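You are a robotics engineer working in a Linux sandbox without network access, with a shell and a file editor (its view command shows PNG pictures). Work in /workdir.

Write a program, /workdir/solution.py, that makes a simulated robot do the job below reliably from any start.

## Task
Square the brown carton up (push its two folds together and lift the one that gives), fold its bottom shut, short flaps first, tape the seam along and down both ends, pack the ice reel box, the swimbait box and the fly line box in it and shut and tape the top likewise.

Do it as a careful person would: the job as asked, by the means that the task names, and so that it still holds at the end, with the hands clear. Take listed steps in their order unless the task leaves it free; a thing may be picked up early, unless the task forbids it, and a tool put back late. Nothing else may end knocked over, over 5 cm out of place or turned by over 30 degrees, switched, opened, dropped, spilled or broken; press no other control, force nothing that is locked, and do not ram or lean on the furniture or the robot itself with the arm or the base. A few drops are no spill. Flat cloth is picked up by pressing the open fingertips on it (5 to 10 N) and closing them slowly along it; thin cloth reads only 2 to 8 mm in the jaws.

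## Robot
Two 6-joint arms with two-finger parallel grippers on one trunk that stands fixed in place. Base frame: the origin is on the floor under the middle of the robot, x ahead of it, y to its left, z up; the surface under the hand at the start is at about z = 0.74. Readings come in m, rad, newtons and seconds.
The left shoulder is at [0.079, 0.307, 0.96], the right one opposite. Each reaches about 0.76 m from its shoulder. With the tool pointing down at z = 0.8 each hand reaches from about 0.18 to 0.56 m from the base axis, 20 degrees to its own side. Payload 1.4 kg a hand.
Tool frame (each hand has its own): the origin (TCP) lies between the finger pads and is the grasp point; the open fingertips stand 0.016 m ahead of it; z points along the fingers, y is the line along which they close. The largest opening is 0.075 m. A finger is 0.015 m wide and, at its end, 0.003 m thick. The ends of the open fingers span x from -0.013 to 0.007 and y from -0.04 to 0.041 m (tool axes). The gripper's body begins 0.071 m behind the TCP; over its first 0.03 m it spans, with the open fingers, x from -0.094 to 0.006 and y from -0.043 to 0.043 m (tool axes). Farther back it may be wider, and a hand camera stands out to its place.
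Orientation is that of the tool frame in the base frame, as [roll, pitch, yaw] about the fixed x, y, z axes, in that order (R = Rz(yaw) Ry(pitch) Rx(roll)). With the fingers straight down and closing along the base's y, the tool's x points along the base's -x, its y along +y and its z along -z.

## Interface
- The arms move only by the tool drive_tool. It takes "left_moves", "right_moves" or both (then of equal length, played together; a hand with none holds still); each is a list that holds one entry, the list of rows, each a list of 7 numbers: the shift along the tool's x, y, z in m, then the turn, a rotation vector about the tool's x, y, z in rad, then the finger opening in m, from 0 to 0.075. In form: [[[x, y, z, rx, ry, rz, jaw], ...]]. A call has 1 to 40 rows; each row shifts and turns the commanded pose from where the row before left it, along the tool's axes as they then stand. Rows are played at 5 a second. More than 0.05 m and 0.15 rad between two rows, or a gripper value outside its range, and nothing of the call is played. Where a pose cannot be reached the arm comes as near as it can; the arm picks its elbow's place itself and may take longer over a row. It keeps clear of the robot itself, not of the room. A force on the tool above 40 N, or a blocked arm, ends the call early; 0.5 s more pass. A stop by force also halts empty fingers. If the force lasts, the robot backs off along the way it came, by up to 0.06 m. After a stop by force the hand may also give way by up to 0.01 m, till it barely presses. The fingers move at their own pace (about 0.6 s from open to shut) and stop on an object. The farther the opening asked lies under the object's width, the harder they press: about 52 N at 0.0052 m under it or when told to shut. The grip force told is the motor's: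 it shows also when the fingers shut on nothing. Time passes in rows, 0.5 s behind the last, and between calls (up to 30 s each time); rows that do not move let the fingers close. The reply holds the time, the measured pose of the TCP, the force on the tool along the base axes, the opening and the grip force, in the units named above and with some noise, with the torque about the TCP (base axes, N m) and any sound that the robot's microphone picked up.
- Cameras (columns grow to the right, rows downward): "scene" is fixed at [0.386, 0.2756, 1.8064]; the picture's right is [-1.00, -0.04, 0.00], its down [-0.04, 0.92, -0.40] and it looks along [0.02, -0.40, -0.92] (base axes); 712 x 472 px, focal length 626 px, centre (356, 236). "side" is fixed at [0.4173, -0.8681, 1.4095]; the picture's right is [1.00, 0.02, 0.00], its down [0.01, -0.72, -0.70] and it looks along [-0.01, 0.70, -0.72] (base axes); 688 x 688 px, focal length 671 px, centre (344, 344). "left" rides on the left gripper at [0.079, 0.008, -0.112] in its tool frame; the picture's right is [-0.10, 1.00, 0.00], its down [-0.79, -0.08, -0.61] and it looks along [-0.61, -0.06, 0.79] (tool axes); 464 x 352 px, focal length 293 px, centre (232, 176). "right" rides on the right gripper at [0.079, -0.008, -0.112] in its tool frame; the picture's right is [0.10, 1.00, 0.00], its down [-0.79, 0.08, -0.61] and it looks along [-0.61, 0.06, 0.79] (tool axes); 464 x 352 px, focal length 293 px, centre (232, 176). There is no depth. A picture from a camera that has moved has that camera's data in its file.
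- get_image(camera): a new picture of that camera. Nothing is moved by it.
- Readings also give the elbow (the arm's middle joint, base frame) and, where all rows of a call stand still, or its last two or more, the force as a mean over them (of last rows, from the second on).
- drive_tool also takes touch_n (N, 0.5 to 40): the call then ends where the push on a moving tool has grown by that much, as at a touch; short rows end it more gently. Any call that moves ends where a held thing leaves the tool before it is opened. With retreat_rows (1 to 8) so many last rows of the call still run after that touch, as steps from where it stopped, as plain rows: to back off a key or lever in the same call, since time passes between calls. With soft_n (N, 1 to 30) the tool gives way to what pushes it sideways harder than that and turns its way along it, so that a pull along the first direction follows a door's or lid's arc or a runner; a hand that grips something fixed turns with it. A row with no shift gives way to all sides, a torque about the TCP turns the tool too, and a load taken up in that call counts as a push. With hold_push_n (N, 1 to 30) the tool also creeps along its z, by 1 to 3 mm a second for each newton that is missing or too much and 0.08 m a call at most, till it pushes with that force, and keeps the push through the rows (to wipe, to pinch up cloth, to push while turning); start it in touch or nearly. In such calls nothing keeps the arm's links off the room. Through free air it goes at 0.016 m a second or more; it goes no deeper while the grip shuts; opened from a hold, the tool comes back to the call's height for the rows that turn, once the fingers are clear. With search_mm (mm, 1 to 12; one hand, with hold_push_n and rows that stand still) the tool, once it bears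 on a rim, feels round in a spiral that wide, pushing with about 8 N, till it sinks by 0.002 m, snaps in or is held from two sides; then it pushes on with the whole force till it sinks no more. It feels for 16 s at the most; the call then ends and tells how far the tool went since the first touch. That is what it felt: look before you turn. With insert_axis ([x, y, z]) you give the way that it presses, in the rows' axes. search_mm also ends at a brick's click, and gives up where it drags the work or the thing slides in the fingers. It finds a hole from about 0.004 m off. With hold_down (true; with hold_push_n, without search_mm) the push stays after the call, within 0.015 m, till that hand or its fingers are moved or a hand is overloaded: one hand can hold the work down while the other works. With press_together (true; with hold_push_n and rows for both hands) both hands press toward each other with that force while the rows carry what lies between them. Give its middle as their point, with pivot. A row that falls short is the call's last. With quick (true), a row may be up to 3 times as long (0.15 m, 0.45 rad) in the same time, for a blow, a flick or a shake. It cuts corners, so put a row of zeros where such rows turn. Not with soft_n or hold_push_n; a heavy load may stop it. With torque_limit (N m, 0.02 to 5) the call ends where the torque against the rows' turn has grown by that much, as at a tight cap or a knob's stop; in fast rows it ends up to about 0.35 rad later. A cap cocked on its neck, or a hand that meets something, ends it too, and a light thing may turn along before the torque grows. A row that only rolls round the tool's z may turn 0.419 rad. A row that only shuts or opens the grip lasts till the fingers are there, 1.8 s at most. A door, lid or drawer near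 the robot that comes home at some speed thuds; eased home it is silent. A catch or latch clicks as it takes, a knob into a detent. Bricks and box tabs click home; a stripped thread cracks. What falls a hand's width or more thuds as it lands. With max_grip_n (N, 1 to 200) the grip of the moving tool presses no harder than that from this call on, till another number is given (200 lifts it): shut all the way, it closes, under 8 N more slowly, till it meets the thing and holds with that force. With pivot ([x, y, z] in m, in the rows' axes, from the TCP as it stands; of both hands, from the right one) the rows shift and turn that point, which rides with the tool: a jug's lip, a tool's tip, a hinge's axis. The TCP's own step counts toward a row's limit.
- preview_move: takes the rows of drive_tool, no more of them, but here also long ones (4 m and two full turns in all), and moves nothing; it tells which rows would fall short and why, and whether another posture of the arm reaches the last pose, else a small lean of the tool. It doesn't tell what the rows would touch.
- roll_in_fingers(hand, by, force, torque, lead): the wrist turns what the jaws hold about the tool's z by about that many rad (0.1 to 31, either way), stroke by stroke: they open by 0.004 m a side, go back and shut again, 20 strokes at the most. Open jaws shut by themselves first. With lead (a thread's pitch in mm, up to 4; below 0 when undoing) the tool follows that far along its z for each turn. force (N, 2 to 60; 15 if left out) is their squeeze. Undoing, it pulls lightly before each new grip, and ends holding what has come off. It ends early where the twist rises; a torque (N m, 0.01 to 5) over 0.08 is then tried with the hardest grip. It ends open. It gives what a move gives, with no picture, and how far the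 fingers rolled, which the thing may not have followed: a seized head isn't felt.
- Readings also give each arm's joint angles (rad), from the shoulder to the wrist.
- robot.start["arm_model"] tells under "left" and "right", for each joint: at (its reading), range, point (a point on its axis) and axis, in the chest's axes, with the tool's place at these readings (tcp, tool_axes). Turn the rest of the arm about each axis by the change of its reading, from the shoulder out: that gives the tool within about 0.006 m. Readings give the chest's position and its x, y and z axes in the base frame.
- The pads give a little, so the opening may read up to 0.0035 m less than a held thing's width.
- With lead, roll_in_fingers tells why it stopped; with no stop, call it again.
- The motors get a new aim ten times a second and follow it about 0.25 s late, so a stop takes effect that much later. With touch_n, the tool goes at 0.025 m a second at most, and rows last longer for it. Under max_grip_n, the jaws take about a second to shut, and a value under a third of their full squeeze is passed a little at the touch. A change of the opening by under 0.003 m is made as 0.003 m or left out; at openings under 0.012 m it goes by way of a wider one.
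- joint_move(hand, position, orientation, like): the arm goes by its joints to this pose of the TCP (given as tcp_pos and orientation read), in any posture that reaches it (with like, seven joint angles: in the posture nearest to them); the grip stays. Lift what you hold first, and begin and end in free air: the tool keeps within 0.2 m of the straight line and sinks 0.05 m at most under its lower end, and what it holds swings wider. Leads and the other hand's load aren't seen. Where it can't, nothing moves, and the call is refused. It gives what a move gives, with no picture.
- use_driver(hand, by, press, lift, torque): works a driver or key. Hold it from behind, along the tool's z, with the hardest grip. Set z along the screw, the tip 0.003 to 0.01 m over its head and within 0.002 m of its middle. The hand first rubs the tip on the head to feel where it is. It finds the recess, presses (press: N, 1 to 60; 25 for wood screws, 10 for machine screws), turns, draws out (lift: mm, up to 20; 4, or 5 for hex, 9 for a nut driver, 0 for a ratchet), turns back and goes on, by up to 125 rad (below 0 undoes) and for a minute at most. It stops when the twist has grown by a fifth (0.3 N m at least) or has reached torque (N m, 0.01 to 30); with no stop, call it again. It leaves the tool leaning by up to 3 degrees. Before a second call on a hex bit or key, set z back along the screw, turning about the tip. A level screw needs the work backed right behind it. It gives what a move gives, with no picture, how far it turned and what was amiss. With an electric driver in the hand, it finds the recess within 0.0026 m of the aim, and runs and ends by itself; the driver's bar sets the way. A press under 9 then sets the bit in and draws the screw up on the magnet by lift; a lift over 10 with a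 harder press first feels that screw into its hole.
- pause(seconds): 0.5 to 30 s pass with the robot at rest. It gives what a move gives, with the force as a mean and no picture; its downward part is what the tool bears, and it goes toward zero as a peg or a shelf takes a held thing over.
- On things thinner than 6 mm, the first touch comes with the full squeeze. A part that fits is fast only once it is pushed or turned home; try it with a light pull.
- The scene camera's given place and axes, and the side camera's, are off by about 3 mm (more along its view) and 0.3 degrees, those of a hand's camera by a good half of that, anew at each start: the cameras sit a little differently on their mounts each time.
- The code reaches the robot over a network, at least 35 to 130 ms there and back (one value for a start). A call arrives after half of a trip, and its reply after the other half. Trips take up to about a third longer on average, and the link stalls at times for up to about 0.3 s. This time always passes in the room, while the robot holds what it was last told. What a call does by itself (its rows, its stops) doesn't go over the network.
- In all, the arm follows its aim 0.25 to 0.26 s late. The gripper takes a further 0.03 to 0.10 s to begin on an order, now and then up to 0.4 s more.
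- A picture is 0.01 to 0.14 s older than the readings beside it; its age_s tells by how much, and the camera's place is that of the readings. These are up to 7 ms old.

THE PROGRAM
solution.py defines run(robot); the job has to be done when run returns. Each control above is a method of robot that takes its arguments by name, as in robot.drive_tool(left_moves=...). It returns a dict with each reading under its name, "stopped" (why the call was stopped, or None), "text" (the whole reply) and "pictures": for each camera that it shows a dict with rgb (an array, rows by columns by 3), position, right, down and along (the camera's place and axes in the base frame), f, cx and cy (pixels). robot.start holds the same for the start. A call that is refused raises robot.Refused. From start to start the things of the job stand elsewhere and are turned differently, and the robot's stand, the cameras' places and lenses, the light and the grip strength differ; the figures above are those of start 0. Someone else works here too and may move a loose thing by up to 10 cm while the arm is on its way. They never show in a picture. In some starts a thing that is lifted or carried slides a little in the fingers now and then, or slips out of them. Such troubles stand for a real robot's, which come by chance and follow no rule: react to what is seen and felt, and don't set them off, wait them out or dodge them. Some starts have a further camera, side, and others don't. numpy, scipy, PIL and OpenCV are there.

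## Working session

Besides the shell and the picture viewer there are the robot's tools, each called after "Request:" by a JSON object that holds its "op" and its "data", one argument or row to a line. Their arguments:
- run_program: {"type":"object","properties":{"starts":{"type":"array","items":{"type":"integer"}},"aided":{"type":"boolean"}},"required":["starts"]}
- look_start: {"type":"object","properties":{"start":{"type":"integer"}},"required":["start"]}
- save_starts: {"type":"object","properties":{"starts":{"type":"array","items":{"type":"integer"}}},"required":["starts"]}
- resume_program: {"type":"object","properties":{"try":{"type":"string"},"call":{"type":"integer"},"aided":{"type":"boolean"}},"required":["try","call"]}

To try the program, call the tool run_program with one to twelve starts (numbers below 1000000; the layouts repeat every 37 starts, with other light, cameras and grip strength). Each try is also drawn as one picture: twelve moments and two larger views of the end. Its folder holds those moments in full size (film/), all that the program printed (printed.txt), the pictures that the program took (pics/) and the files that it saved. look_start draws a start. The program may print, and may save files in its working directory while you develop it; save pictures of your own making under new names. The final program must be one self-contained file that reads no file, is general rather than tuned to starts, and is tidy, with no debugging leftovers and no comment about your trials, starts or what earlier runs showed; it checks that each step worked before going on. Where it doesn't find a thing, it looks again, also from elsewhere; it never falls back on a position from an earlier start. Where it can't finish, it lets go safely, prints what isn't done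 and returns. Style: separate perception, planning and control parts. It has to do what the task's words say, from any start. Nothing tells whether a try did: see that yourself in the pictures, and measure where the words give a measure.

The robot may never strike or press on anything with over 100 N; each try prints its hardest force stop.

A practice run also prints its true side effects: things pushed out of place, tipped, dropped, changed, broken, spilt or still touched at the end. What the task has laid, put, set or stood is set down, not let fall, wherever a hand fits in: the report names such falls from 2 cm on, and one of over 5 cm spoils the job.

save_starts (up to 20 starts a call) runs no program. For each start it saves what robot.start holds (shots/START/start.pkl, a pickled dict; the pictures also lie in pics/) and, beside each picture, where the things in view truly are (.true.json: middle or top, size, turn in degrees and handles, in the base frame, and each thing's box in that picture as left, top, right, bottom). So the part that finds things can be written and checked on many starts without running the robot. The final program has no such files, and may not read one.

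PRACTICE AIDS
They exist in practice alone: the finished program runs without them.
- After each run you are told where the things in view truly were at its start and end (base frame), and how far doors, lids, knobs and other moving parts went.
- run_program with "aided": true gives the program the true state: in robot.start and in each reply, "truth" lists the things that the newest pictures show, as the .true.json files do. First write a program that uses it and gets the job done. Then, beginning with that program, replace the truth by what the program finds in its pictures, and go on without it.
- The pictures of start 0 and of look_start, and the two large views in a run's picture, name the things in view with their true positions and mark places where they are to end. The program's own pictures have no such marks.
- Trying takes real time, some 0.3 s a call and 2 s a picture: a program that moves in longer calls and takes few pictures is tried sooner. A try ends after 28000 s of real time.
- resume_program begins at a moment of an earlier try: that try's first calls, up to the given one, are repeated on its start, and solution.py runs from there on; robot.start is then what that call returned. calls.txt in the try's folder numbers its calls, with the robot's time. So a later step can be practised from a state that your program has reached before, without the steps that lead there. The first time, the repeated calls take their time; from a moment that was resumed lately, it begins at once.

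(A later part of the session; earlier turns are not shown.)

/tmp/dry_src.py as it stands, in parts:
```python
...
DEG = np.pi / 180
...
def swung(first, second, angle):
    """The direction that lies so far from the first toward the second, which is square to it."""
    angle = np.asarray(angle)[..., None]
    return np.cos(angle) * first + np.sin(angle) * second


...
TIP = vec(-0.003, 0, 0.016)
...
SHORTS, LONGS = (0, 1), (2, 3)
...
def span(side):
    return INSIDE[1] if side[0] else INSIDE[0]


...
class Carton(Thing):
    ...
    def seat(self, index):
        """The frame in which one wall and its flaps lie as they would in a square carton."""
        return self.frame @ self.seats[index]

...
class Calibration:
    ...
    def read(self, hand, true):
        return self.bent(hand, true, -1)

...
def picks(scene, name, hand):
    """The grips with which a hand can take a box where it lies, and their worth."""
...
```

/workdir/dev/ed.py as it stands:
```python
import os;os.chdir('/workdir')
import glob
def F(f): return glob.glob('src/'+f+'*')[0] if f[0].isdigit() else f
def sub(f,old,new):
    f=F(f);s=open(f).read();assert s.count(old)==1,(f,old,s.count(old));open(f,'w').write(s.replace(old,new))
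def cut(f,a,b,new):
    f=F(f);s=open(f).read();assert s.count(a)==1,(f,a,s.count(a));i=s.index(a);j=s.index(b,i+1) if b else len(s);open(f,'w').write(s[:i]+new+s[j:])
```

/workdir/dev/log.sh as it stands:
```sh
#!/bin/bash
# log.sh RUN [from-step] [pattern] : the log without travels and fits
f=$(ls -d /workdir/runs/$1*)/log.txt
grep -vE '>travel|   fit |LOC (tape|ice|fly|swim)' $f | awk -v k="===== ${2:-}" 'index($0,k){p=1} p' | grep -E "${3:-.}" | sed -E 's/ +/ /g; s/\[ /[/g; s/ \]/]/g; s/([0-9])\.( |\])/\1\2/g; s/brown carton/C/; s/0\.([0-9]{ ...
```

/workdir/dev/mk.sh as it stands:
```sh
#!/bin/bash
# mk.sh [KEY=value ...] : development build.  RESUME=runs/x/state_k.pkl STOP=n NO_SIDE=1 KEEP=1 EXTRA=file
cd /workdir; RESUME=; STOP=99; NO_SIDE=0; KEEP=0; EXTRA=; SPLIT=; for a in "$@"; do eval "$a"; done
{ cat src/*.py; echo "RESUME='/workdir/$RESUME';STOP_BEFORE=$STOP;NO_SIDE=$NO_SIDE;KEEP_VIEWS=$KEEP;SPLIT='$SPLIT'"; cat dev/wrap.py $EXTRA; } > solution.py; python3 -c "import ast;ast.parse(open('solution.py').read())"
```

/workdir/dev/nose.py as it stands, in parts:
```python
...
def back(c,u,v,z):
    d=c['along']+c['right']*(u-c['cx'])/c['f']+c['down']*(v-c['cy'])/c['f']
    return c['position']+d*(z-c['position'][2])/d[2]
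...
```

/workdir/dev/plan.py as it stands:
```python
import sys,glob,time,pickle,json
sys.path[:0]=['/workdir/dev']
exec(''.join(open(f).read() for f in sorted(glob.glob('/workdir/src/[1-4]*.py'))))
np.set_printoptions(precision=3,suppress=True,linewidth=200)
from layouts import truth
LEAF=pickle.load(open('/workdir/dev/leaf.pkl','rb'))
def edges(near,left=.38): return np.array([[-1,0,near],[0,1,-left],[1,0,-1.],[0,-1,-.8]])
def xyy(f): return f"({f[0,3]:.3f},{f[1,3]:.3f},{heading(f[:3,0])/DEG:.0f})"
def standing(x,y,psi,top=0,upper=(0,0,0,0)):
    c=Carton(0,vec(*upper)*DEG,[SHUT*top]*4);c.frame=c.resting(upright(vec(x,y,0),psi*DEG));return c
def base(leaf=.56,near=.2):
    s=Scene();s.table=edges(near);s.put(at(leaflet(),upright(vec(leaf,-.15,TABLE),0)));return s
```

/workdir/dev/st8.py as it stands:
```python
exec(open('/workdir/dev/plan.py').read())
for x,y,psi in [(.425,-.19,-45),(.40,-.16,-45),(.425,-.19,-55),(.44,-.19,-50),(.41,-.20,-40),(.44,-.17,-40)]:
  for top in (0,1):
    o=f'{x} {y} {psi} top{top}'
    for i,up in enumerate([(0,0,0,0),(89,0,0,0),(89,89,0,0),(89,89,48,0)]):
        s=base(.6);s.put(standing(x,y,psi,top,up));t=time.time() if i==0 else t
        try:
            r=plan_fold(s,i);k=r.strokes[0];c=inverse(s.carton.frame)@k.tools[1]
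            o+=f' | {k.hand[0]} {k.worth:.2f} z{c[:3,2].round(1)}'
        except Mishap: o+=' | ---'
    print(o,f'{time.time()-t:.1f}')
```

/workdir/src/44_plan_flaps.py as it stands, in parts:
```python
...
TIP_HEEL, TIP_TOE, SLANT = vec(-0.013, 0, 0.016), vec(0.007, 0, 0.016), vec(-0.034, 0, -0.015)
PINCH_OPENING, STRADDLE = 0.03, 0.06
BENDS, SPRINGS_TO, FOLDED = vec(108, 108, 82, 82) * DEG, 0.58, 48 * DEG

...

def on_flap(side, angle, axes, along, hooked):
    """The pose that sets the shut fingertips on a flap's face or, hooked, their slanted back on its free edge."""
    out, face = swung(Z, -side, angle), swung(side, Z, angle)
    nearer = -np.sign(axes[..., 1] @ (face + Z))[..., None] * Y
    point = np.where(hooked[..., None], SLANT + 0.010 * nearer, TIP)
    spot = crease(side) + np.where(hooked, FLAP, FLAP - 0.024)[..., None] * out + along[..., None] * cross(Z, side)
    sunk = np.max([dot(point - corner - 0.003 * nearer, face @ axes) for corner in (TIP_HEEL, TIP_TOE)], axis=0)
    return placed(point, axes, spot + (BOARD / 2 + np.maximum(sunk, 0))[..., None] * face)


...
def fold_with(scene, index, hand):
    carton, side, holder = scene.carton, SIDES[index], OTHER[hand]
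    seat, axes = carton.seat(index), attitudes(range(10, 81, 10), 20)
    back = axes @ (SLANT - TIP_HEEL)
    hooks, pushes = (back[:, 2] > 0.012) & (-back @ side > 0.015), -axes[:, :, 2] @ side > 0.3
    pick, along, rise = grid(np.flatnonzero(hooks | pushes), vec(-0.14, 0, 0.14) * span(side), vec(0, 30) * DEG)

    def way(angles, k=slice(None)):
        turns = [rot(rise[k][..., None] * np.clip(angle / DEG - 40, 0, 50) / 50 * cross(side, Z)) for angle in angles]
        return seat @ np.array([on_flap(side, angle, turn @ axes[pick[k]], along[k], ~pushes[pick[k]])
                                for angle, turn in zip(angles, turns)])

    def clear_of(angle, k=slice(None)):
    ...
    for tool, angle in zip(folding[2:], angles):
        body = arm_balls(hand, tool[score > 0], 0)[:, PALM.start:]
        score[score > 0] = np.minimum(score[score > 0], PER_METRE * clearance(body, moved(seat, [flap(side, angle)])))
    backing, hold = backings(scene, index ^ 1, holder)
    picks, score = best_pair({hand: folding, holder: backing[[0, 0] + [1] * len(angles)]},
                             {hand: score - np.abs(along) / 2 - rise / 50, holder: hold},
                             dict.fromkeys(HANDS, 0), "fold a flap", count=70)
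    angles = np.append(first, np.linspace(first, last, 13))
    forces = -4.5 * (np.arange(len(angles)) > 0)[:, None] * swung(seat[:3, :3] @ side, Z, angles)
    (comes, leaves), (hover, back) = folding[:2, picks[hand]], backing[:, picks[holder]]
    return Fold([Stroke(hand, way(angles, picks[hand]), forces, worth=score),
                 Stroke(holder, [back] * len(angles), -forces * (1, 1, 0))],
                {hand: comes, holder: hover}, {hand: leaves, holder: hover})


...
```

Request:
{"op": "resume_program", "data": {
  "try": "045_start7",
  "call": 135,
  "aided": true
}}

```text
start 7: the program ran to its end; ended at 692 s after 280 calls; force stops 0; side effects: none; picture: runs/049_start7/film.png
truly, at the start (base frame, m): ice reel box middle [0.281, 0.12, 0.76], turned 81.0 degrees; brown carton inside top [0.281, -0.25, 0.818], turned -47.0 degrees; swimbait box middle [0.391, 0.06, 0.755], turned -91.0 degrees; fly line box middle [0.483, 0.015, 0.757], turned 31.0 degrees; brown carton back wall middle [0.416, -0.329, 0.751], turned to 178.0 degrees (shut 90.0, open 0.0); brown carton back bottom flap middle [0.351, -0.39, 0.751], turned to 0.0 degrees (shut 90.0, open 0.0); brown carton right wall middle [0.44, -0.355, 0.744], turned to 2.0 degrees (shut 90.0, open 0.0); brown carton right bottom flap middle [0.378, -0.413, 0.744], turned to -0.0 degrees (shut 90.0, open 0.0); brown carton back top flap middle [0.481, -0.268, 0.751], turned to 0.0 degrees (shut 90.0, open 0.0); brown carton front bottom flap middle [0.249, -0.28, 0.742], turned to 0.0 degrees (shut 90.0, open 0.0); brown carton left wall middle [0.29, -0.194, 0.748], turned to 2.0 degrees (shut 90.0, open 0.0); brown carton right top flap middle [0.502, -0.296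, 0.744], turned to -0.0 degrees (shut 90.0, open 0.0); brown carton left bottom flap middle [0.228, -0.252, 0.748], turned to 0.0 degrees (shut 90.0, open 0.0); brown carton front top flap middle [0.378, -0.159, 0.742], turned to 0.0 degrees (shut 90.0, open 0.0); brown carton left top flap middle [0.352, -0.136, 0.748], turned to 0.0 degrees (shut 90.0, open 0.0); red tape gun middle [0.364, -0.596, 0.769], turned 10.0 degrees
truly, at the end (base frame, m): brown carton middle [0.47, -0.161, 0.866], turned 133.0 degrees; ice reel box middle [0.322, 0.246, 0.76], turned -158.0 degrees; brown carton inside top [0.414, -0.213, 0.911], turned 133.0 degrees; swimbait box middle [0.447, 0.243, 0.755], turned -92.0 degrees; fly line box middle [0.546, 0.218, 0.757], turned 91.0 degrees; brown carton back bottom flap middle [0.354, -0.26, 0.955], turned to 1.4 degrees (shut 90.0, open 0.0); brown carton front bottom flap middle [0.454, -0.176, 0.948], turned to 34.6 degrees (shut 90.0, open 0.0); brown carton right bottom flap middle [0.361, -0.158, 0.914], turned to 89.0 degrees (shut 90.0, open 0.0); brown carton left bottom flap middle [0.463, -0.264, 0.913], turned to 89.9 degrees (shut 90.0, open 0.0); brown carton right wall middle [0.336, -0.129, 0.866], turned to 87.4 degrees (shut 90.0, open 0.0); brown carton back wall middle [0.353, -0.26, 0.866], turned to 92.6 degrees (shut 90.0, open 0.0); brown carton left wall middle [0.488, -0.293, 0.866], turned to 87.4 degrees (shut 90.0, open 0.0); brown carton right top flap middle [0.336, -0.128, 0.781], turned to -0.6 degrees (shut 90.0, open 0.0); brown carton back top flap middle [0.353, -0.261, 0.778], turned to -0.0 degrees (shut 90.0, open 0.0); brown carton front top flap middle [0.468, -0.164, 0.778], turned to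 5.6 degrees (shut 90.0, open 0.0); brown carton left top flap middle [0.487, -0.293, 0.781], turned to 0.1 degrees (shut 90.0, open 0.0)
truly, parts that move: brown carton back wall turns from 90 (shut) to 0 (open) degrees: 178 at the start, 88.1 to 178 on the way, 92.6 at the end; brown carton back bottom flap turns from 90 (shut) to 0 (open) degrees: 0 at the start, -0.2 to 12.3 on the way, 1.4 at the end; brown carton right wall turns from 90 (shut) to 0 (open) degrees: 2 at the start, 2 to 91.9 on the way, 87.4 at the end; brown carton right bottom flap turns from 90 (shut) to 0 (open) degrees: -0 at the start, -1.1 to 148.3 on the way, 89 at the end; brown carton back top flap turns from 90 (shut) to 0 (open) degrees: 0 at the start, -1.8 to 4.3 on the way, -0 at the end; brown carton front bottom flap turns from 90 (shut) to 0 (open) degrees: 0 at the start, -4.4 to 63.6 on the way, 34.6 at the end; brown carton left wall turns from 90 (shut) to 0 (open) degrees: 2 at the start, 2 to 91.9 on the way, 87.4 at the end; brown carton right top flap turns from 90 (shut) to 0 (open) degrees: -0 at the start, -0.6 to -0 on the way, -0.6 at the end
state 045_start7/state_5.pkl 0.0
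FAILED 6 folding the bottom's long flaps ^^^^^^
  File "solution.py", line 2174, in achieve
    raise Mishap("too many attempts have failed")
<run_path>.Mishap: too many attempts have failed
```

```bash
cd /workdir && dev/log.sh 049_start7 5 'fold|FLAPS|crease|=====|clasp' | sed -E 's/ t( -?[0-9]+\??){4} @/ @/' | head -90
```

```text
[136 250s] ===== 5 folding the bottoms short flaps real=1
[141 258s] clasp:2300 | r[.316 -.084 0.96] e[1 0 -2] 0.9d F[0 0 0] g30 w86 b 1 0 0 0 @.436,-.170,.866 y107 t90
[160 287s] fold:2358 | r[.496 -.305 .971] e[9 -4 3] 2.2d F[0 -1 1] g0 f5:lbf-4 | l[.334 -.102 .908] e[0 4 -5] 1.6d F[-2 2 0] g0 f0:rw0 w86 b 6 -1 0 0 @.475,-.150,.866 y138 t90
[161 288s] fold:2358 | r[.481 -.289 .967] e[11 -5 4] 3.0d F[2 -2 6] g0 f5:lbf-3 | l[.334 -.102 .908] e[0 3 -5] 1.4d F[-2 1 0] g0 f0:rw0 w86 b 22 -1 0 0 @.475,-.150,.866 y138 t90
[162 290s] fold:2358 | r[.466 -.274 .954] e[10 -4 3] 2.9d F[3 -2 3] g0 f0:lbf-5 | l[.334 -.102 .907] e[0 2 -4] 1.1d F[-2 1 0] g0 f0:rw0 w86 b 42 -1 -1 0 @.475,-.150,.866 y138 t90
[163 291s] fold:2358 | r[.465 -.271 0.95] e[16 -9 10] 5.2d F[3 -4 7] g0 f2:lbf-6 | l[.333 -.102 .907] e[0 0 -3] 0.6d F[-1 0 1] g0 f0:rw+0 w86 b 46 -1 -1 0 @.475,-.150,.866 y138 t90
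[164 292s] fold:2358 | r[.462 -.267 .944] e[18 -10 12] 6.0d F[3 -3 8] g0 f2:lbf-5 | l[.333 -0.1 .905] e[0 -1 -2] 0.2d F[0 1 1] g0 f0:rw+2 w85 b 56 -1 -3 0 @.475,-.150,.866 y138 t90
[165 293s] fold:2358 | r[0.46 -.262 0.94] e[21 -10 16] 7.2d F[1 -2 11] g0 f0:lbf-5 | l[.333 -.099 .905] e[1 -3 0] 0.6d F[0 0 0] g0 f0:rw+2 w85 b 63 -1 -4 0 @.477,-.148,.866 y138 t90
[166 294s] fold:2358 | r[.452 -.256 .921] e[16 -8 12] 5.5d F[3 -1 4] g0 f1:lbf-4 | l[.332 -.096 .902] e[0 -2 -1] 0.4d F[-1 1 0] g0 f0:rw+0 w87 b 98 -1 -2 0 @.475,-.143,.866 y136 t90
[168 300s] fold:2361 | r[.448 -.253 .924] e[3 -3 0] 2.0d F[1 0 2] g0 f1:lbf-3 | l[.332 -.096 .902] e[0 0 -3] 0.5d F[0 2 0] g0 f0:rw+0 w87 b 94 -1 -2 0 @.475,-.144,.866 y136 t90
[169 301s] fold:2361 | r[.453 -.257 .936] e[1 0 -2] 1.0d F[-2 0 0] g0 f1:lbf-2 | l[.332 -.096 .903] e[0 0 -3] 0.5d F[0 1 0] g0 f0:rw+1 w87 b 79 -1 -2 0 @.475,-.144,.866 y136 t90
[170 302s] fold:2361 | r[.459 -.264 .944] e[2 0 -2] 0.9d F[-1 0 0] g0 f0:lbf-3 | l[.332 -.096 .903] e[0 0 -3] 0.5d F[-1 0 -1] g0 f0:rw+1 w87 b 62 -1 -2 0 @.475,-.144,.866 y136 t90
[171 303s] fold:2361 | r[.459 -.264 .982] e[1 0 -5] 0.9d F[0 0 0] g0 | l[.313 -.076 .902] e[1 -2 -4] 0.6d F[0 -1 0] g0 w87 b 58 -1 -2 0 @.475,-.144,.866 y136 t90
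[180 318s] FLAPS (.420,-.197,.867,-44) err[1.7 -1.4 1] -0.0d lean-3.6 up[56 1 -4 3] w87 b 58 -1 -2 0 @.475,-.144,.866 y136 t90
[185 334s] clasp:2300 | r[.461 -0.29 .892] e[-3 -1 0] 0.7d F[0 0 3] g60 f1:lbf-3 w87 b 128 -1 -2 0 @.475,-.144,.866 y136 t90
[189 350s] crease:2372 | r[0.46 -0.29 1.021] e[0 0 0] 0.6d F[2 0 1] g60 w87 b 102 -1 -2 0 @.475,-.147,.866 y139 t90
[198 358s] FLAPS (.422,-.201,.867,-41) err[1.2 0.8 1] +0.4d lean-4.0 up[100 2 -3 4] w87 b 102 -1 -2 0 @.475,-.147,.866 y139 t90
[205 376s] fold:2358 | l[.339 -.112 0.98] e[-4 5 -6] 1.9d F[-2 3 0] g0 f0:rbf-3 | r[.506 -.292 .908] e[3 -3 -1] 1.0d F[0 -1 0] g0 f1:lw+1 w87 b 99 7 -2 0 @.472,-.146,.867 y139 t90
[206 378s] fold:2358 | l[.348 -.124 .974] e[-6 3 -4] 1.9d F[-4 4 2] g0 f0:rbf-1 | r[.507 -.292 .908] e[3 -3 -1] 1.1d F[1 -2 -1] g0 f1:lw+1 w87 b 99 21 -2 0 @.472,-.146,.866 y140 t90
[207 379s] fold:2358 | l[.357 -.134 .964] e[-4 1 0] 1.3d F[-4 4 1] g0 f1:rbf0 | r[.508 -.293 .908] e[3 -2 -1] 1.3d F[4 -2 0] g0 f1:lw+0 w87 b 99 38 -2 0 @.472,-.147,.866 y140 t90
[208 380s] fold:2358 | l[.364 -0.14 .955] e[-1 -2 6] 1.2d F[-2 2 5] g0 f1:rbf+1 | r[.508 -.293 .909] e[2 -2 0] 0.8d F[2 -1 0] g0 f1:lw+1 w87 b 99 54 -2 0 @.472,-.147,.866 y140 t90
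[209 382s] fold:2358 | l[.368 -.145 .941] e[2 -6 10] 2.4d F[-1 1 5] g0 f1:rbf+1 | r[.508 -.294 0.91] e[1 -1 1] 0.4d F[0 1 -1] g0 f1:lw+2 w87 b 98 74 -2 0 @.472,-.147,.866 y140 t90
[210 383s] fold:2358 | l[.371 -0.15 .926] e[5 -11 13] 3.4d F[-2 2 3] g0 f1:rbf+1 | r[.509 -.294 .909] e[0 0 1] 0.1d F[1 1 0] g0 f1:lw+2 w87 b 90 94 -2 0 @.472,-.147,.866 y140 t90
[211 384s] fold:2358 | l[.369 -.147 .909] e[6 -11 14] 3.8d F[0 -1 4] g0 f1:rbf0 | r[0.51 -.296 .908] e[-1 0 0] 0.2d F[1 0 0] g0 w87 b 90 115 -2 0 @.472,-.147,.866 y140 t90
[213 390s] fold:2361 | l[.376 -.154 .926] e[2 -3 3] 1.1d F[0 0 1] g0 f1:rbf+2 | r[.509 -.295 .908] e[-1 -1 -1] 0.2d F[0 -1 0] g0 f1:lw+3 w87 b 90 96 -1 0 @.472,-.147,.866 y140 t90
[214 392s] fold:2361 | l[.374 -.152 .939] e[2 -3 1] 0.6d F[0 0 0] g0 | r[.508 -.295 .908] e[-1 -1 -1] 0.2d F[1 0 0] g0 f1:lw+3 w87 b 90 81 -1 0 @.472,-.147,.866 y140 t90
[215 392s] fold:2361 | l[.368 -.146 .951] e[0 -2 0] 0.5d F[1 -1 0] g0 | r[.508 -.295 .908] e[-1 -1 -1] 0.2d F[0 1 -1] g0 f1:lw+3 w87 b 90 67 -1 0 @.472,-.147,.866 y140 t90
[216 394s] fold:2361 | l[.346 -.124 1.003] e[-1 -2 -2] 0.5d F[-1 0 -1] g0 | r[.531 -.315 0.91] e[1 1 1] 0.4d F[-2 2 0] g0 w87 b 90 67 -1 0 @.472,-.147,.866 y140 t90
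[225 403s] FLAPS (.422,-.203,.867,-40) err[1.4 0.3 1] +0.1d lean-2.8 up[100 65 -4 3] w87 b 90 67 -1 0 @.472,-.147,.866 y140 t90
[231 422s] clasp:2300 | r[.323 -.171 .894] e[0 0 2] 0.5d F[0 0 3] g60 f1:rbf+0 w87 b 90 128 -1 0 @.472,-.148,.866 y140 t90
[235 438s] crease:2372 | r[.318 -.172 1.021] e[0 1 -1] 0.7d F[0 0 -1] g60 w87 b 90 93 -1 0 @.470,-.150,.866 y137 t90
[244 445s] FLAPS (.416,-.201,.867,-43) err[0.9 2.1 1] +0.1d lean-2.9 up[92 92 -1 0] w87 b 90 93 -1 0 @.470,-.150,.866 y137 t90
[245 447s] ===== 6 folding the bottoms long flaps real=280
[253 464s] fold:2358 | l[.466 -.129 .967] e[6 5 -7] 2.2d F[2 1 1] g0 f0:fbf+0 | r[.352 -.264 .916] e[-4 -2 -4] 1.8d F[0 -1 0] g0 f0:bw-6 f4:bbf+1 w87? b 90 90 4 0 @.468,-.150,.868 y138 t90
[254 465s] fold:2358 | l[.462 -.139 .967] e[13 4 -2] 3.7d F[4 5 2] g0 f0:fbf-1 | r[.352 -.264 .916] e[-4 -2 -4] 1.8d F[-3 -4 1] g0 f0:bw-6 f4:bbf+0 w87? b 90 90 11 0 @.471,-.153,.869 y136 t91
[255 466s] fold:2358 | l[0.46 -.145 .965] e[19 4 4] 5.7d F[5 5 4] g0 f0:fbf-3 | r[.351 -.265 .915] e[-5 -2 -4] 1.6d F[-3 -5 2] g0 f0:bw-5 f4:bbf+0 w87? b 90 90 15 0 @.472,-.158,.867 y134 t90
[256 467s] fold:2358 | l[.456 -0.15 .961] e[21 3 9] 6.4d F[5 6 6] g0 f1:fbf-3 | r[0.35 -.265 .915] e[-5 -2 -4] 1.6d F[-3 -6 2] g0 f0:bw-5 f4:bbf0 w87? b 90 90 22 0 @.472,-.160,.866 y134 t90
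[257 468s] fold:2358 | l[.455 -.156 .959] e[24 2 17] 8.0d F[5 6 6] g0 f1:fbf-4 | r[.348 -.266 .914] e[-6 -3 -4] 2.0d F[-3 -4 2] g0 f1:bw-4 f4:bbf0 w87? b 90 90 24 0 @.472,-.164,.866 y133 t90
[258 469s] fold:2358 | l[.457 -.159 .952] e[29 1 23] 9.7d F[4 8 8] g0 f1:fbf-6 | r[.346 -.267 .913] e[-6 -3 -4] 2.0d F[-4 -4 2] g0 f0:bw-5 f4:bbf0 w87? b 90 90 25 0 @.471,-.165,.866 y133 t90
[259 470s] fold:2358 | l[0.46 -.161 .946] e[33 1 29] 10.9d F[6 7 9] g0 f1:fbf-6 | r[.344 -.268 .911] e[-7 -3 -4] 1.9d F[-4 -5 1] g0 f1:bw-4 f4:bbf0 w87? b 90 90 24 0 @.470,-.167,.866 y132 t90
[261 476s] fold:2361 | l[.461 -.162 .949] e[25 5 5] 7.5d F[4 5 2] g0 f0:fbf-3 | r[.343 -.268 .911] e[-7 -2 -4] 2.0d F[-4 -4 1] g0 f1:bw-4 f4:bbf0 w87? b 90 90 23 0 @.469,-.168,.867 y132 t90
[262 477s] fold:2361 | l[0.46 -.158 .953] e[19 4 -1] 5.9d F[5 3 0] g0 f0:fbf-2 | r[.343 -.268 .911] e[-7 -2 -4] 2.1d F[-3 -5 0] g0 f1:bw-4 f4:bbf-1 w87? b 90 90 21 0 @.467,-.165,.869 y131 t91
[263 478s] fold:2361 | l[.458 -.152 .957] e[12 5 -5] 3.7d F[2 3 0] g0 f0:fbf-1 | r[.343 -.267 .911] e[-7 -2 -4] 2.1d F[-3 -3 -1] g0 f0:bw-4 f4:bbf0 w87? b 90 90 18 0 @.464,-.159,.872 y132 t92
[264 480s] fold:2361 | l[.464 -.135 .998] e[-2 -1 -7] 0.6d F[0 0 -1] g0 | r[.331 -.288 .914] e[1 -1 -1] 0.7d F[1 -1 -1] g0 w87? b 90 90 11 0 @.467,-.152,.866 y133 t90
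[273 489s] FLAPS (.414,-.205,.867,-47) err[1 1.4 1] +0.4d lean1.9 up[90 90 12 1] w92 b 90 90 11 0 @.467,-.152,.866 y133 t90
[280 501s] fold:2358 | l[.457 -.137 .967] e[7 3 -3] 2.5d F[2 2 0] g0 f0:fbf+0 | r[0.35 -.265 .918] e[-7 -2 -4] 2.2d F[-3 -2 -2] g0 f1:bw-5 f4:bbf-1 w92? b 90 90 16 0 @.465,-.151,.867 y134 t90
[281 502s] fold:2358 | l[.453 -.142 .964] e[12 4 1] 3.9d F[4 4 3] g0 f0:fbf-2 | r[0.35 -.265 .918] e[-6 -2 -4] 2.1d F[-3 -2 1] g0 f1:bw-6 f4:bbf0 w92? b 90 90 23 0 @.466,-.153,.867 y134 t90
[282 503s] fold:2358 | l[0.45 -.149 .962] e[18 3 8] 5.4d F[5 4 3] g0 f0:fbf-3 | r[.348 -.266 .918] e[-7 -2 -4] 1.8d F[-3 -4 2] g0 f1:bw-5 f4:bbf0 w92? b 90 90 28 0 @.468,-.156,.867 y134 t90
[283 504s] fold:2358 | l[.446 -.154 .958] e[18 1 12] 6.1d F[4 5 4] g0 f0:fbf-2 | r[.348 -.266 .917] e[-6 -2 -3] 1.7d F[-4 -1 1] g0 f1:bw-6 f4:bbf0 w92? b 90 90 35 0 @.468,-.157,.866 y134 t90
[284 505s] fold:2358 | l[.446 -.159 .956] e[21 -2 20] 7.5d F[3 6 6] g0 f0:fbf-4 | r[.347 -.267 .917] e[-5 -3 -3] 1.8d F[-2 -4 1] g0 f1:bw-5 f4:bbf0 w92? b 90 90 38 0 @.469,-.161,.866 y134 t90
[285 506s] fold:2358 | l[.444 -.162 .952] e[20 -4 25] 8.2d F[2 5 8] g0 f1:fbf-4 | r[.347 -.268 .916] e[-4 -2 -3] 1.3d F[-4 -2 0] g0 f1:bw-5 f4:bbf0 w92? b 90 90 44 0 @.469,-.162,.866 y134 t90
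[286 507s] fold:2358 | l[0.44 -.167 .943] e[17 -7 27] 8.3d F[2 4 8] g0 f1:fbf-3 | r[.346 -.268 .915] e[-3 -2 -2] 1.0d F[-2 0 -2] g0 f1:bw-4 f4:bbf+0 w92? b 90 90 62 0 @.469,-.162,.866 y134 t90
[288 513s] fold:2361 | l[.442 -.166 .948] e[10 -1 6] 4.0d F[2 3 3] g0 f1:fbf+0 | r[.345 -.268 .914] e[-3 -1 -3] 0.7d F[-2 -1 1] g0 f1:bw-4 f4:bbf0 w92? b 90 90 58 0 @.469,-.163,.866 y134 t90
[289 514s] fold:2361 | l[.444 -.162 .953] e[8 -1 2] 3.5d F[2 1 1] g0 f1:fbf+1 | r[.345 -.268 .914] e[-3 -1 -3] 0.7d F[-1 -1 0] g0 f1:bw-5 f4:bbf0 w92? b 90 90 49 0 @.468,-.162,.866 y134 t90
[290 515s] fold:2361 | l[.444 -.158 .956] e[4 0 -1] 2.0d F[1 0 0] g0 f1:fbf+1 | r[.345 -.268 .914] e[-3 -1 -3] 0.7d F[-1 -1 1] g0 f1:bw-5 f4:bbf0 w92? b 90 90 44 0 @.466,-.159,.866 y134 t90
[291 516s] fold:2361 | l[.463 -.134 .998] e[-1 1 -6] 0.5d F[0 -1 0] g0 | r[.327 -.288 .915] e[1 0 -2] 0.5d F[1 0 1] g0 w92? b 90 89 35 0 @.465,-.160,.866 y134 t90
[301 525s] FLAPS (.412,-.211,.867,-46) err[1.6 2.7 1] -0.3d lean0.0 up[92 90 35 0] w89 b 90 89 35 0 @.465,-.160,.866 y134 t90
[309 540s] fold:2358 | r[.345 -.273 .984] e[-4 -2 -4] 1.7d F[-2 -1 -1] g0 f1:bbf-6 | l[.453 -.141 .903] e[3 4 -7] 1.7d F[2 2 -1] g0 w89? b 90 89? 35 4 @.456,-.165,.866 y141 t87
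[310 541s] fold:2358 | r[.351 -.266 .983] e[-6 -4 -3] 1.7d F[-3 -4 2] g0 f0:bbf-6 | l[.454 -.139 .904] e[4 5 -7] 2.1d F[1 5 0] g0 w89? b 90 89? 35 10 @.458,-.163,.866 y141 t86
[311 542s] fold:2358 | r[.358 -.257 .974] e[-8 -5 -5] 2.6d F[-4 -4 2] g0 f1:bw+2 f0:bbf-5 | l[.461 -.135 0.9] e[10 8 -10] 4.3d F[3 4 -3] g0 f2:fbf+0 w89? b 90 89? 35 3 @.460,-.163,.864 y136 t73
[312 544s] fold:2358 | r[0.36 -.253 .963] e[-12 -7 -6] 3.5d F[-6 -6 3] g0 f1:bw-4 f0:bbf-6 | l[.465 -.131 .896] e[11 11 -14] 5.2d F[4 7 0] g0 f2:fbf0 w89? b 90 89? 35 2 @.464,-.159,.860 y137 t73
[313 545s] fold:2358 | r[.359 -.248 .953] e[-15 -7 -6] 4.1d F[-7 -7 7] g0 f1:bw-5 f0:bbf-5 | l[0.47 -.129 .896] e[14 12 -13] 5.8d F[5 7 -3] g0 f2:fbf-1 w89? b 90 89? 35 2 @.471,-.155,.859 y134 t76
[314 546s] fold:2358 | r[.361 -.247 .944] e[-15 -8 -3] 3.8d F[-12 -13 18] g0 f1:bw-5 f2:bbf-4 | l[.474 -.128 .896] e[16 12 -12] 5.9d F[5 6 -2] g0 f2:fbf0 w89? b 90 89? 35 2 @.477,-.152,.859 y134 t79
[315 547s] fold:2358 | r[.358 -.246 .926] e[-17 -9 -9] 5.3d F[-8 -8 6] g0 f1:bw-4 f2:bbf-6 | l[.481 -.129 .902] e[20 10 -6] 6.0d F[6 5 1] g0 w89? b 90 89? 35 6 @.488,-.150,.865 y130 t89
[317 552s] fold:2361 | r[0.36 -.245 .934] e[-20 -9 -14] 6.4d F[-7 -5 1] g0 f1:bw-3 f2:bbf-7 | l[.483 -.128 .902] e[19 9 -5] 5.9d F[7 5 2] g0 f2:fbf+2 w89? b 90 89? 35 2 @.488,-.150,.866 y130 t87
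[318 553s] fold:2361 | r[.364 -.248 .946] e[-13 -8 -11] 4.8d F[-4 -3 1] g0 f1:bw-5 f0:bbf-5 | l[.481 -.129 .901] e[17 8 -6] 5.8d F[6 4 0] g0 f2:fbf+0 w89? b 90 89? 35 2 @.485,-.153,.865 y132 t82
[319 554s] fold:2361 | r[.363 -.249 .956] e[-9 -5 -9] 3.3d F[-2 -2 0] g0 f1:bw-4 f0:bbf-5 | l[.477 -0.13 .901] e[13 7 -7] 5.2d F[3 3 -2] g0 f2:fbf+0 w89? b 90 89? 35 2 @.478,-.156,.864 y133 t77
[320 556s] fold:2361 | r[.351 -.267 1.007] e[0 -1 -3] 0.2d F[0 1 -1] g0 | l[.483 -.117 .906] e[-2 -1 -2] 0.5d F[-2 1 0] g0 w89? b 90 89? 35 2 @.478,-.148,.866 y137 t90
[329 565s] FLAPS (.426,-.200,.867,-43) err[5.2 -0.7 1] +0.3d lean-5.8 up[88 90 34 2] w87 b 90 89 35 2 @.478,-.148,.866 y137 t90
[337 584s] fold:2358 | r[.355 -.262 .982] e[-3 -2 -3] 1.3d F[-1 -1 -2] g0 f0:bbf-6 | l[.471 -.134 .902] e[5 4 -8] 1.7d F[2 0 -1] g0 w87? b 90 89 35 2 @.468,-.156,.866 y136 t85
[338 586s] fold:2358 | r[.362 -0.25 .979] e[-5 -1 -3] 0.8d F[-2 -2 2] g0 f0:bbf-5 | l[.473 -.133 .901] e[6 5 -9] 2.4d F[2 2 -2] g0 f3:fbf+2 w87? b 90 89 35 3 @.466,-.159,.863 y132 t73
[339 586s] fold:2358 | r[.366 -.242 0.97] e[-7 -2 -4] 1.9d F[-5 -2 2] g0 f1:bw0 f0:bbf-6 | l[.478 -.127 .897] e[10 10 -13] 3.6d F[1 4 -2] g0 f3:fbf0 w87? b 90 89 35 3 @.471,-.153,.859 y131 t71
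[340 588s] fold:2358 | r[.369 -.237 .962] e[-8 -3 -3] 2.1d F[-4 -4 4] g0 f1:bw-4 f0:bbf-5 | l[.484 -.124 .895] e[14 12 -15] 5.1d F[3 5 -1] g0 f3:fbf-2 w87? b 90 89 35 2 @.477,-.149,.857 y130 t70
[341 589s] fold:2358 | r[.373 -.232 .955] e[-7 -2 -1] 1.7d F[-9 -7 9] g0 f1:bw-4 f0:bbf-5 | l[0.49 -.121 .894] e[18 13 -15] 6.0d F[8 5 0] g0 f3:fbf-3 w87? b 90 89 35 2 @.485,-.145,.855 y129 t72
[342 590s] fold:2358 | r[.379 -0.23 .949] e[-1 -2 4] 0.3d F[-11 -11 15] g0 f1:bw-5 f0:bbf-3 | l[.497 -.118 .895] e[22 15 -13] 6.7d F[8 8 2] g0 f3:fbf-3 w87? b 90 89 35 2 @.493,-.140,.856 y130 t74
[343 591s] fold:2358 | r[.371 -.228 .928] e[-11 -2 -5] 2.9d F[-8 -6 4] g0 f0:bw-3 f2:bbf-4 | l[.504 -0.12 .901] e[27 11 -7] 7.3d F[5 4 1] g0 f7:fbf-2 w87? b 90 89 35 2 @.506,-.138,.862 y124 t86
[345 596s] fold:2361 | r[.372 -.228 .934] e[-16 -4 -13] 5.2d F[-6 -5 3] g0 f1:bw-3 f0:bbf-4 | l[.504 -.121 .902] e[25 10 -6] 6.8d F[4 5 1] g0 f7:fbf-2 w87? b 90 89 35 2 @.505,-.139,.863 y124 t85
[346 598s] fold:2361 | r[.376 -.233 .947] e[-9 -5 -9] 3.1d F[-4 -3 0] g0 f1:bw-3 f0:bbf-4 | l[.501 -.121 .901] e[21 10 -7] 5.9d F[3 4 0] g0 f7:fbf-2 w87? b 90 89 35 2 @.499,-.141,.863 y128 t79
[347 598s] fold:2361 | r[.375 -.236 .957] e[-6 -3 -7] 2.2d F[-3 -2 0] g0 f1:bw-3 f0:bbf-6 | l[.494 -.121 .898] e[14 9 -9] 4.5d F[2 2 -1] g0 f3:fbf0 w87? b 90 89 35 2 @.490,-.145,.861 y130 t74
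[348 600s] fold:2361 | r[0.36 -.257 1.007] e[0 -1 -1] 0.4d F[0 1 -1] g0 | l[.501 -.108 .903] e[1 0 -5] 0.4d F[-2 1 1] g0 w87? b 90 89 35 2 @.490,-.136,.866 y139 t90
[358 610s] FLAPS (.441,-.190,.867,-41) err[2.2 2.8 1] -0.2d lean-1.6 up[88 90 36 0] w87 b 90 89 35 2 @.490,-.136,.866 y139 t90
[366 624s] fold:2358 | r[.375 -.252 .986] e[-4 -3 -3] 1.8d F[-2 -3 0] g0 f1:bbf-5 | l[0.48 -.118 .904] e[6 5 -7] 2.0d F[1 3 0] g0 w87? b 90 89? 35 5 @.484,-.141,.866 y140 t89
[367 626s] fold:2358 | r[.381 -.245 .983] e[-5 -7 -4] 2.2d F[-2 -3 1] g0 f1:bbf-6 | l[.481 -.117 .904] e[7 6 -6] 2.4d F[4 1 0] g0 w87? b 90 89? 35 10 @.486,-.139,.866 y141 t88
[368 627s] fold:2358 | r[.385 -.237 .973] e[-7 -8 -6] 3.2d F[-5 -4 1] g0 f1:bbf-5 | l[.485 -.113 0.9] e[9 9 -10] 3.8d F[1 5 -2] g0 f3:fbf+2 w87? b 90 89? 35 6 @.486,-.139,.863 y138 t78
[369 628s] fold:2358 | r[.387 -.233 .965] e[-9 -11 -5] 3.8d F[-5 -4 4] g0 f0:bbf-6 | l[.489 -0.11 .899] e[11 11 -11] 4.5d F[4 4 -1] g0 f3:fbf+2 w87? b 90 89? 35 6 @.491,-.135,.861 y138 t78
[370 629s] fold:2358 | r[.386 -0.23 .952] e[-13 -12 -7] 4.8d F[-6 -7 5] g0 f1:bw-4 f0:bbf-5 | l[.494 -.107 .899] e[14 12 -11] 5.2d F[6 6 -1] g0 f3:fbf+0 w87? b 90 89? 35 2 @.496,-.132,.861 y136 t78
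[371 630s] fold:2358 | r[.384 -.229 .937] e[-16 -14 -10] 5.8d F[-6 -6 3] g0 f1:bw-4 f2:bbf-6 | l[.499 -.107 .901] e[16 11 -8] 5.3d F[4 5 -2] g0 f3:fbf+2 w87? b 90 89? 35 2 @.504,-.130,.862 y134 t85
[372 631s] fold:2358 | r[.384 -.228 .927] e[-16 -14 -7] 5.3d F[-6 -7 6] g0 f1:bw-4 f2:bbf-6 | l[.502 -.106 .902] e[16 10 -6] 5.2d F[4 5 0] g0 w87? b 90 89? 35 6 @.508,-.128,.863 y133 t89
[374 636s] fold:2361 | r[.389 -.227 .934] e[-18 -14 -14] 6.3d F[-6 -4 1] g0 f1:bw-5 f2:bbf-6 | l[.505 -.104 .903] e[17 10 -5] 5.2d F[4 6 -1] g0 f3:fbf+3 w87? b 90 89? 35 2 @.511,-.127,.865 y133 t86
[375 638s] fold:2361 | r[.393 -.228 .947] e[-11 -11 -10] 4.5d F[-2 -3 0] g0 f1:bw-5 f0:bbf-6 | l[.503 -.104 .901] e[15 11 -6] 4.9d F[2 4 -2] g0 f2:fbf+1 w87? b 90 89? 35 2 @.506,-.128,.864 y136 t80
```

View /workdir/runs/049_start7/film.png

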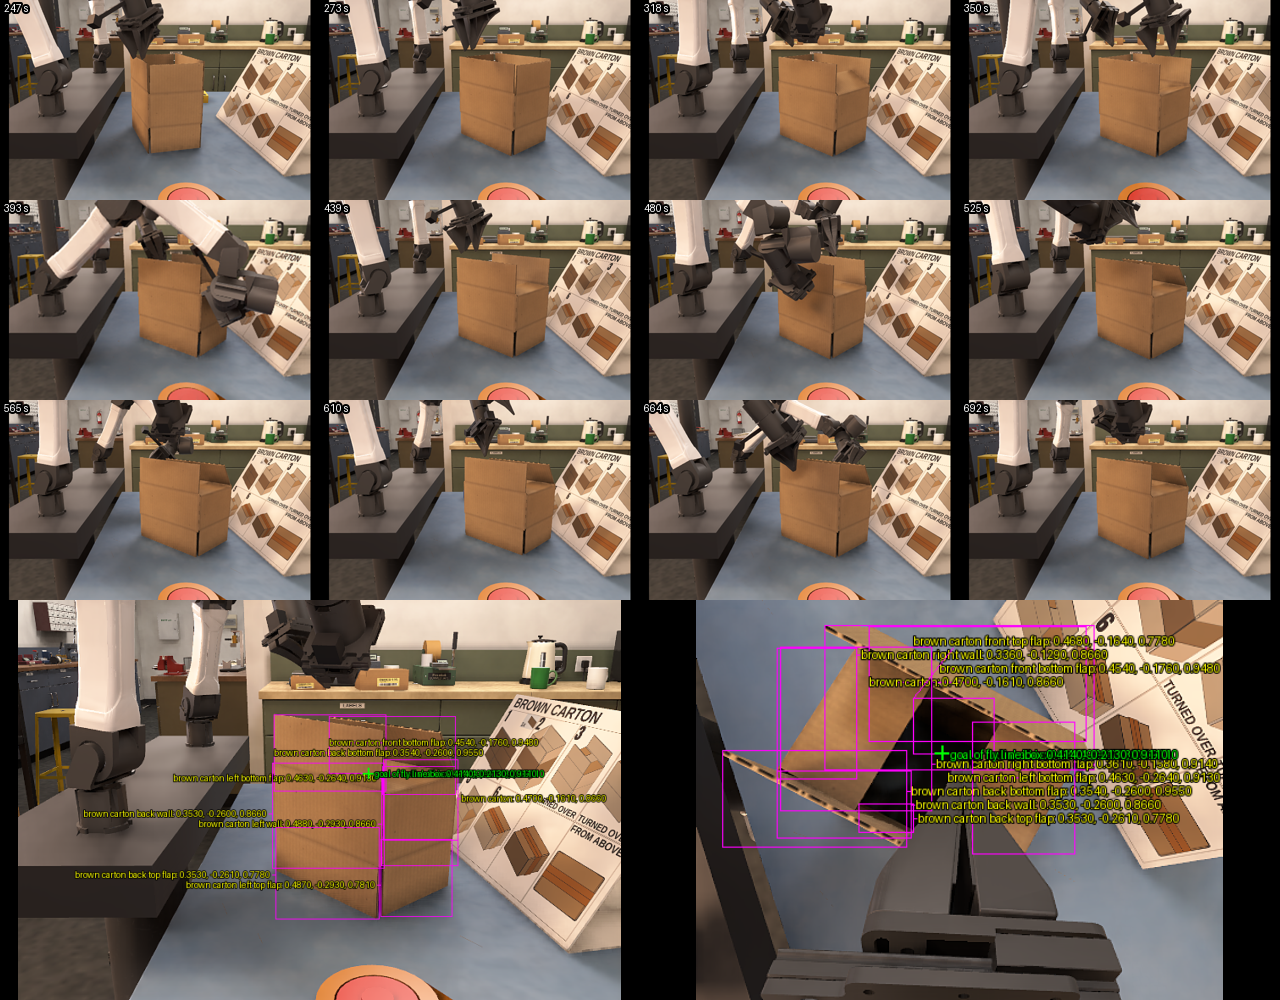

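```bash
cd /workdir && cat > /tmp/e.py <<'EOF'
exec(open('/workdir/dev/ed.py').read())
sub('44',"""    point = np.where(hooked[..., None], SLANT + 0.010 * nearer, TIP)
""","""    point = np.where(hooked[..., None], SLANT + 0.010 * nearer + 0.4 * flatness(angle) * (TIP_HEEL - SLANT), TIP)
""")
sub('44',"def on_flap(",'''def flatness(angle):
    """From 0 for an upright flap to 1 for one that is flat enough to be pressed from above."""
    return np.clip(angle / (50 * DEG), 0, 1)


def on_flap(''')
sub('44',"""hooks, pushes = (back[:, 2] > 0.012) & (-back @ side > 0.015), -axes[:, :, 2] @ side > 0.3""","""hooks, pushes = (back[:, 2] > 0.014) & (-back @ side > 0.02), (-axes[:, :, 2] @ side > 0.3) & (index in SHORTS)""")
sub('44',"""    forces = -4.5 * (np.arange(len(angles)) > 0)[:, None] * swung(seat[:3, :3] @ side, Z, angles)
""","""    upright_hook = (1 - flatness(angles))[:, None] * ~pushes[pick[picks[hand]]]
    forces = -CREASE_FORCE * span(side) * (1 - 0.2 * upright_hook) * swung(seat[:3, :3] @ side, Z, angles)
    forces = (forces - HOOK_FORCE * upright_hook * Z) * (np.arange(len(angles)) > 0)[:, None]
""")
sub('44',"BENDS, SPRINGS_TO, FOLDED =","CREASE_FORCE, HOOK_FORCE = 32, 5\nBENDS, SPRINGS_TO, FOLDED =")
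EOF
python3 /tmp/e.py; python3 dev/st8.py;  dev/mk.sh STOP=8 SPLIT=fold
```

```text
0.425 -0.19 -45 top0 | r 0.32 z[ 0.2  0.4 -0.9] | l 0.27 z[ 0.7 -0.3 -0.6] | l 0.22 z[ 0.7  0.3 -0.6] | r 0.12 z[ 0.2 -0.  -1. ] 2.6
0.425 -0.19 -45 top1 | r 0.34 z[ 0.3  0.2 -0.9] | l 0.34 z[ 0.5 -0.  -0.9] | l 0.22 z[ 0.7  0.3 -0.6] | r 0.14 z[-0.2  0.  -1. ] 3.1
0.4 -0.16 -45 top0 | r 0.32 z[ 0.2  0.4 -0.9] | l 0.33 z[ 0.7 -0.3 -0.6] | l 0.22 z[ 0.7  0.3 -0.6] | r 0.12 z[ 0.2 -0.  -1. ] 2.9
0.4 -0.16 -45 top1 | r 0.34 z[ 0.3  0.2 -0.9] | l 0.40 z[ 0.6  0.  -0.8] | l 0.22 z[ 0.7  0.3 -0.6] | r 0.14 z[-0.2  0.  -1. ] 3.2
0.425 -0.19 -55 top0 | r 0.32 z[ 0.2  0.4 -0.9] | l 0.38 z[ 0.8 -0.  -0.6] | l 0.22 z[ 0.7  0.3 -0.6] | r 0.08 z[ 0.2 -0.  -1. ] 2.6
0.425 -0.19 -55 top1 | r 0.34 z[ 0.5 -0.  -0.9] | l 0.40 z[ 0.5 -0.  -0.9] | l 0.22 z[ 0.7  0.3 -0.6] | r 0.14 z[ 0.2 -0.  -1. ] 3.2
0.44 -0.19 -50 top0 | r 0.32 z[ 0.2  0.4 -0.9] | l 0.33 z[ 0.7  0.3 -0.6] | l 0.22 z[ 0.7  0.3 -0.6] | r 0.08 z[ 0.2 -0.  -1. ] 2.6
0.44 -0.19 -50 top1 | r 0.34 z[ 0.3  0.2 -0.9] | l 0.39 z[ 0.7  0.3 -0.6] | l 0.22 z[ 0.7  0.3 -0.6] | r 0.14 z[-0.2  0.  -1. ] 3.1
0.41 -0.2 -40 top0 | r 0.32 z[ 0.2  0.4 -0.9] | l 0.21 z[ 0.7 -0.3 -0.6] | l 0.22 z[ 0.7  0.3 -0.6] | r 0.14 z[ 0.2 -0.  -1. ] 2.5
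0.41 -0.2 -40 top1 | r 0.35 z[ 0.5  0.  -0.9] | l 0.27 z[ 0.5  0.  -0.9] | l 0.22 z[ 0.7  0.3 -0.6] | r 0.14 z[-0.2  0.  -1. ] 3.0
0.44 -0.17 -40 top0 | r 0.32 z[ 0.2  0.4 -0.9] | l 0.22 z[ 0.7  0.3 -0.6] | l 0.22 z[ 0.7  0.3 -0.6] | r 0.10 z[ 0.2 -0.  -1. ] 2.5
0.44 -0.17 -40 top1 | r 0.34 z[ 0.3  0.2 -0.9] | l 0.28 z[ 0.7  0.3 -0.6] | l 0.22 z[ 0.7  0.3 -0.6] | r 0.14 z[-0.2  0.  -1. ] 3.0
```

Request:
{"op": "resume_program", "data": {
  "try": "049_start7",
  "call": 245,
  "aided": true
}}

```text
start 7: the program ran to its end; ended at 778 s after 156 calls; force stops 0; side effects: none; picture: runs/050_start7/film.png
truly, at the start (base frame, m): ice reel box middle [0.281, 0.12, 0.76], turned 81.0 degrees; brown carton inside top [0.281, -0.25, 0.818], turned -47.0 degrees; swimbait box middle [0.391, 0.06, 0.755], turned -91.0 degrees; fly line box middle [0.483, 0.015, 0.757], turned 31.0 degrees; brown carton back wall middle [0.416, -0.329, 0.751], turned to 178.0 degrees (shut 90.0, open 0.0); brown carton back bottom flap middle [0.351, -0.39, 0.751], turned to 0.0 degrees (shut 90.0, open 0.0); brown carton right wall middle [0.44, -0.355, 0.744], turned to 2.0 degrees (shut 90.0, open 0.0); brown carton right bottom flap middle [0.378, -0.413, 0.744], turned to -0.0 degrees (shut 90.0, open 0.0); brown carton back top flap middle [0.481, -0.268, 0.751], turned to 0.0 degrees (shut 90.0, open 0.0); brown carton front bottom flap middle [0.249, -0.28, 0.742], turned to 0.0 degrees (shut 90.0, open 0.0); brown carton left wall middle [0.29, -0.194, 0.748], turned to 2.0 degrees (shut 90.0, open 0.0); brown carton right top flap middle [0.502, -0.296, 0.744], turned to -0.0 degrees (shut 90.0, open 0.0); brown carton left bottom flap middle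 [0.228, -0.252, 0.748], turned to 0.0 degrees (shut 90.0, open 0.0); brown carton front top flap middle [0.378, -0.159, 0.742], turned to 0.0 degrees (shut 90.0, open 0.0); brown carton left top flap middle [0.352, -0.136, 0.748], turned to 0.0 degrees (shut 90.0, open 0.0); red tape gun middle [0.364, -0.596, 0.769], turned 10.0 degrees
truly, at the end (base frame, m): brown carton middle [0.468, -0.039, 0.866], turned 158.0 degrees; ice reel box middle [0.322, 0.246, 0.76], turned -158.0 degrees; brown carton inside top [0.439, -0.111, 0.911], turned 158.0 degrees; swimbait box middle [0.447, 0.243, 0.755], turned -92.0 degrees; fly line box middle [0.546, 0.218, 0.757], turned 91.0 degrees
truly, parts that move: brown carton back wall turns from 90 (shut) to 0 (open) degrees: 178 at the start, 91.8 to 178 on the way, 92.6 at the end; brown carton back bottom flap turns from 90 (shut) to 0 (open) degrees: 0 at the start, -0.2 to 90.3 on the way, 90.3 at the end; brown carton right wall turns from 90 (shut) to 0 (open) degrees: 2 at the start, 2 to 87.8 on the way, 87.4 at the end; brown carton right bottom flap turns from 90 (shut) to 0 (open) degrees: -0 at the start, -1.1 to 148.3 on the way, 90.1 at the end; brown carton back top flap turns from 90 (shut) to 0 (open) degrees: 0 at the start, -1.8 to 4.1 on the way, 1.2 at the end; brown carton front bottom flap turns from 90 (shut) to 0 (open) degrees: 0 at the start, -4.4 to 90.3 on the way, 90.3 at the end; brown carton left wall turns from 90 (shut) to 0 (open) degrees: 2 at the start, 2 to 88.2 on the way, 87.4 at the end; brown carton right top flap turns from 90 (shut) to 0 (open) degrees: -0 at the start, -0 to -0 on the way, -0 at the end
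state 049_start7/state_6.pkl 0.001
trying again: stopped in row 6 (right hand): the held thing left the tool; the commanded pose is now the measured one
trying again: the arms find no way to move the carton
trying again: the arms find no way to move the carton
trying again: the arms find no way to move the carton
trying again: the arms find no way to move the carton
trying again: too many attempts have failed
trying again: the arms find no way to move the carton
trying again: the arms find no way to move the carton
trying again: the arms find no way to move the carton
trying again: the arms find no way to move the carton
trying again: too many attempts have failed
trying again: the arms find no way to move the carton
trying again: the arms find no way to move the carton
trying again: the arms find no way to move the carton
trying again: the arms find no way to move the carton
trying again: too many attempts have failed
FAILED 7 taping the bottom ^^^^^^
  File "solution.py", line 2182, in achieve
    raise Mishap("too many attempts have failed")
<run_path>.Mishap: too many attempts have failed
```

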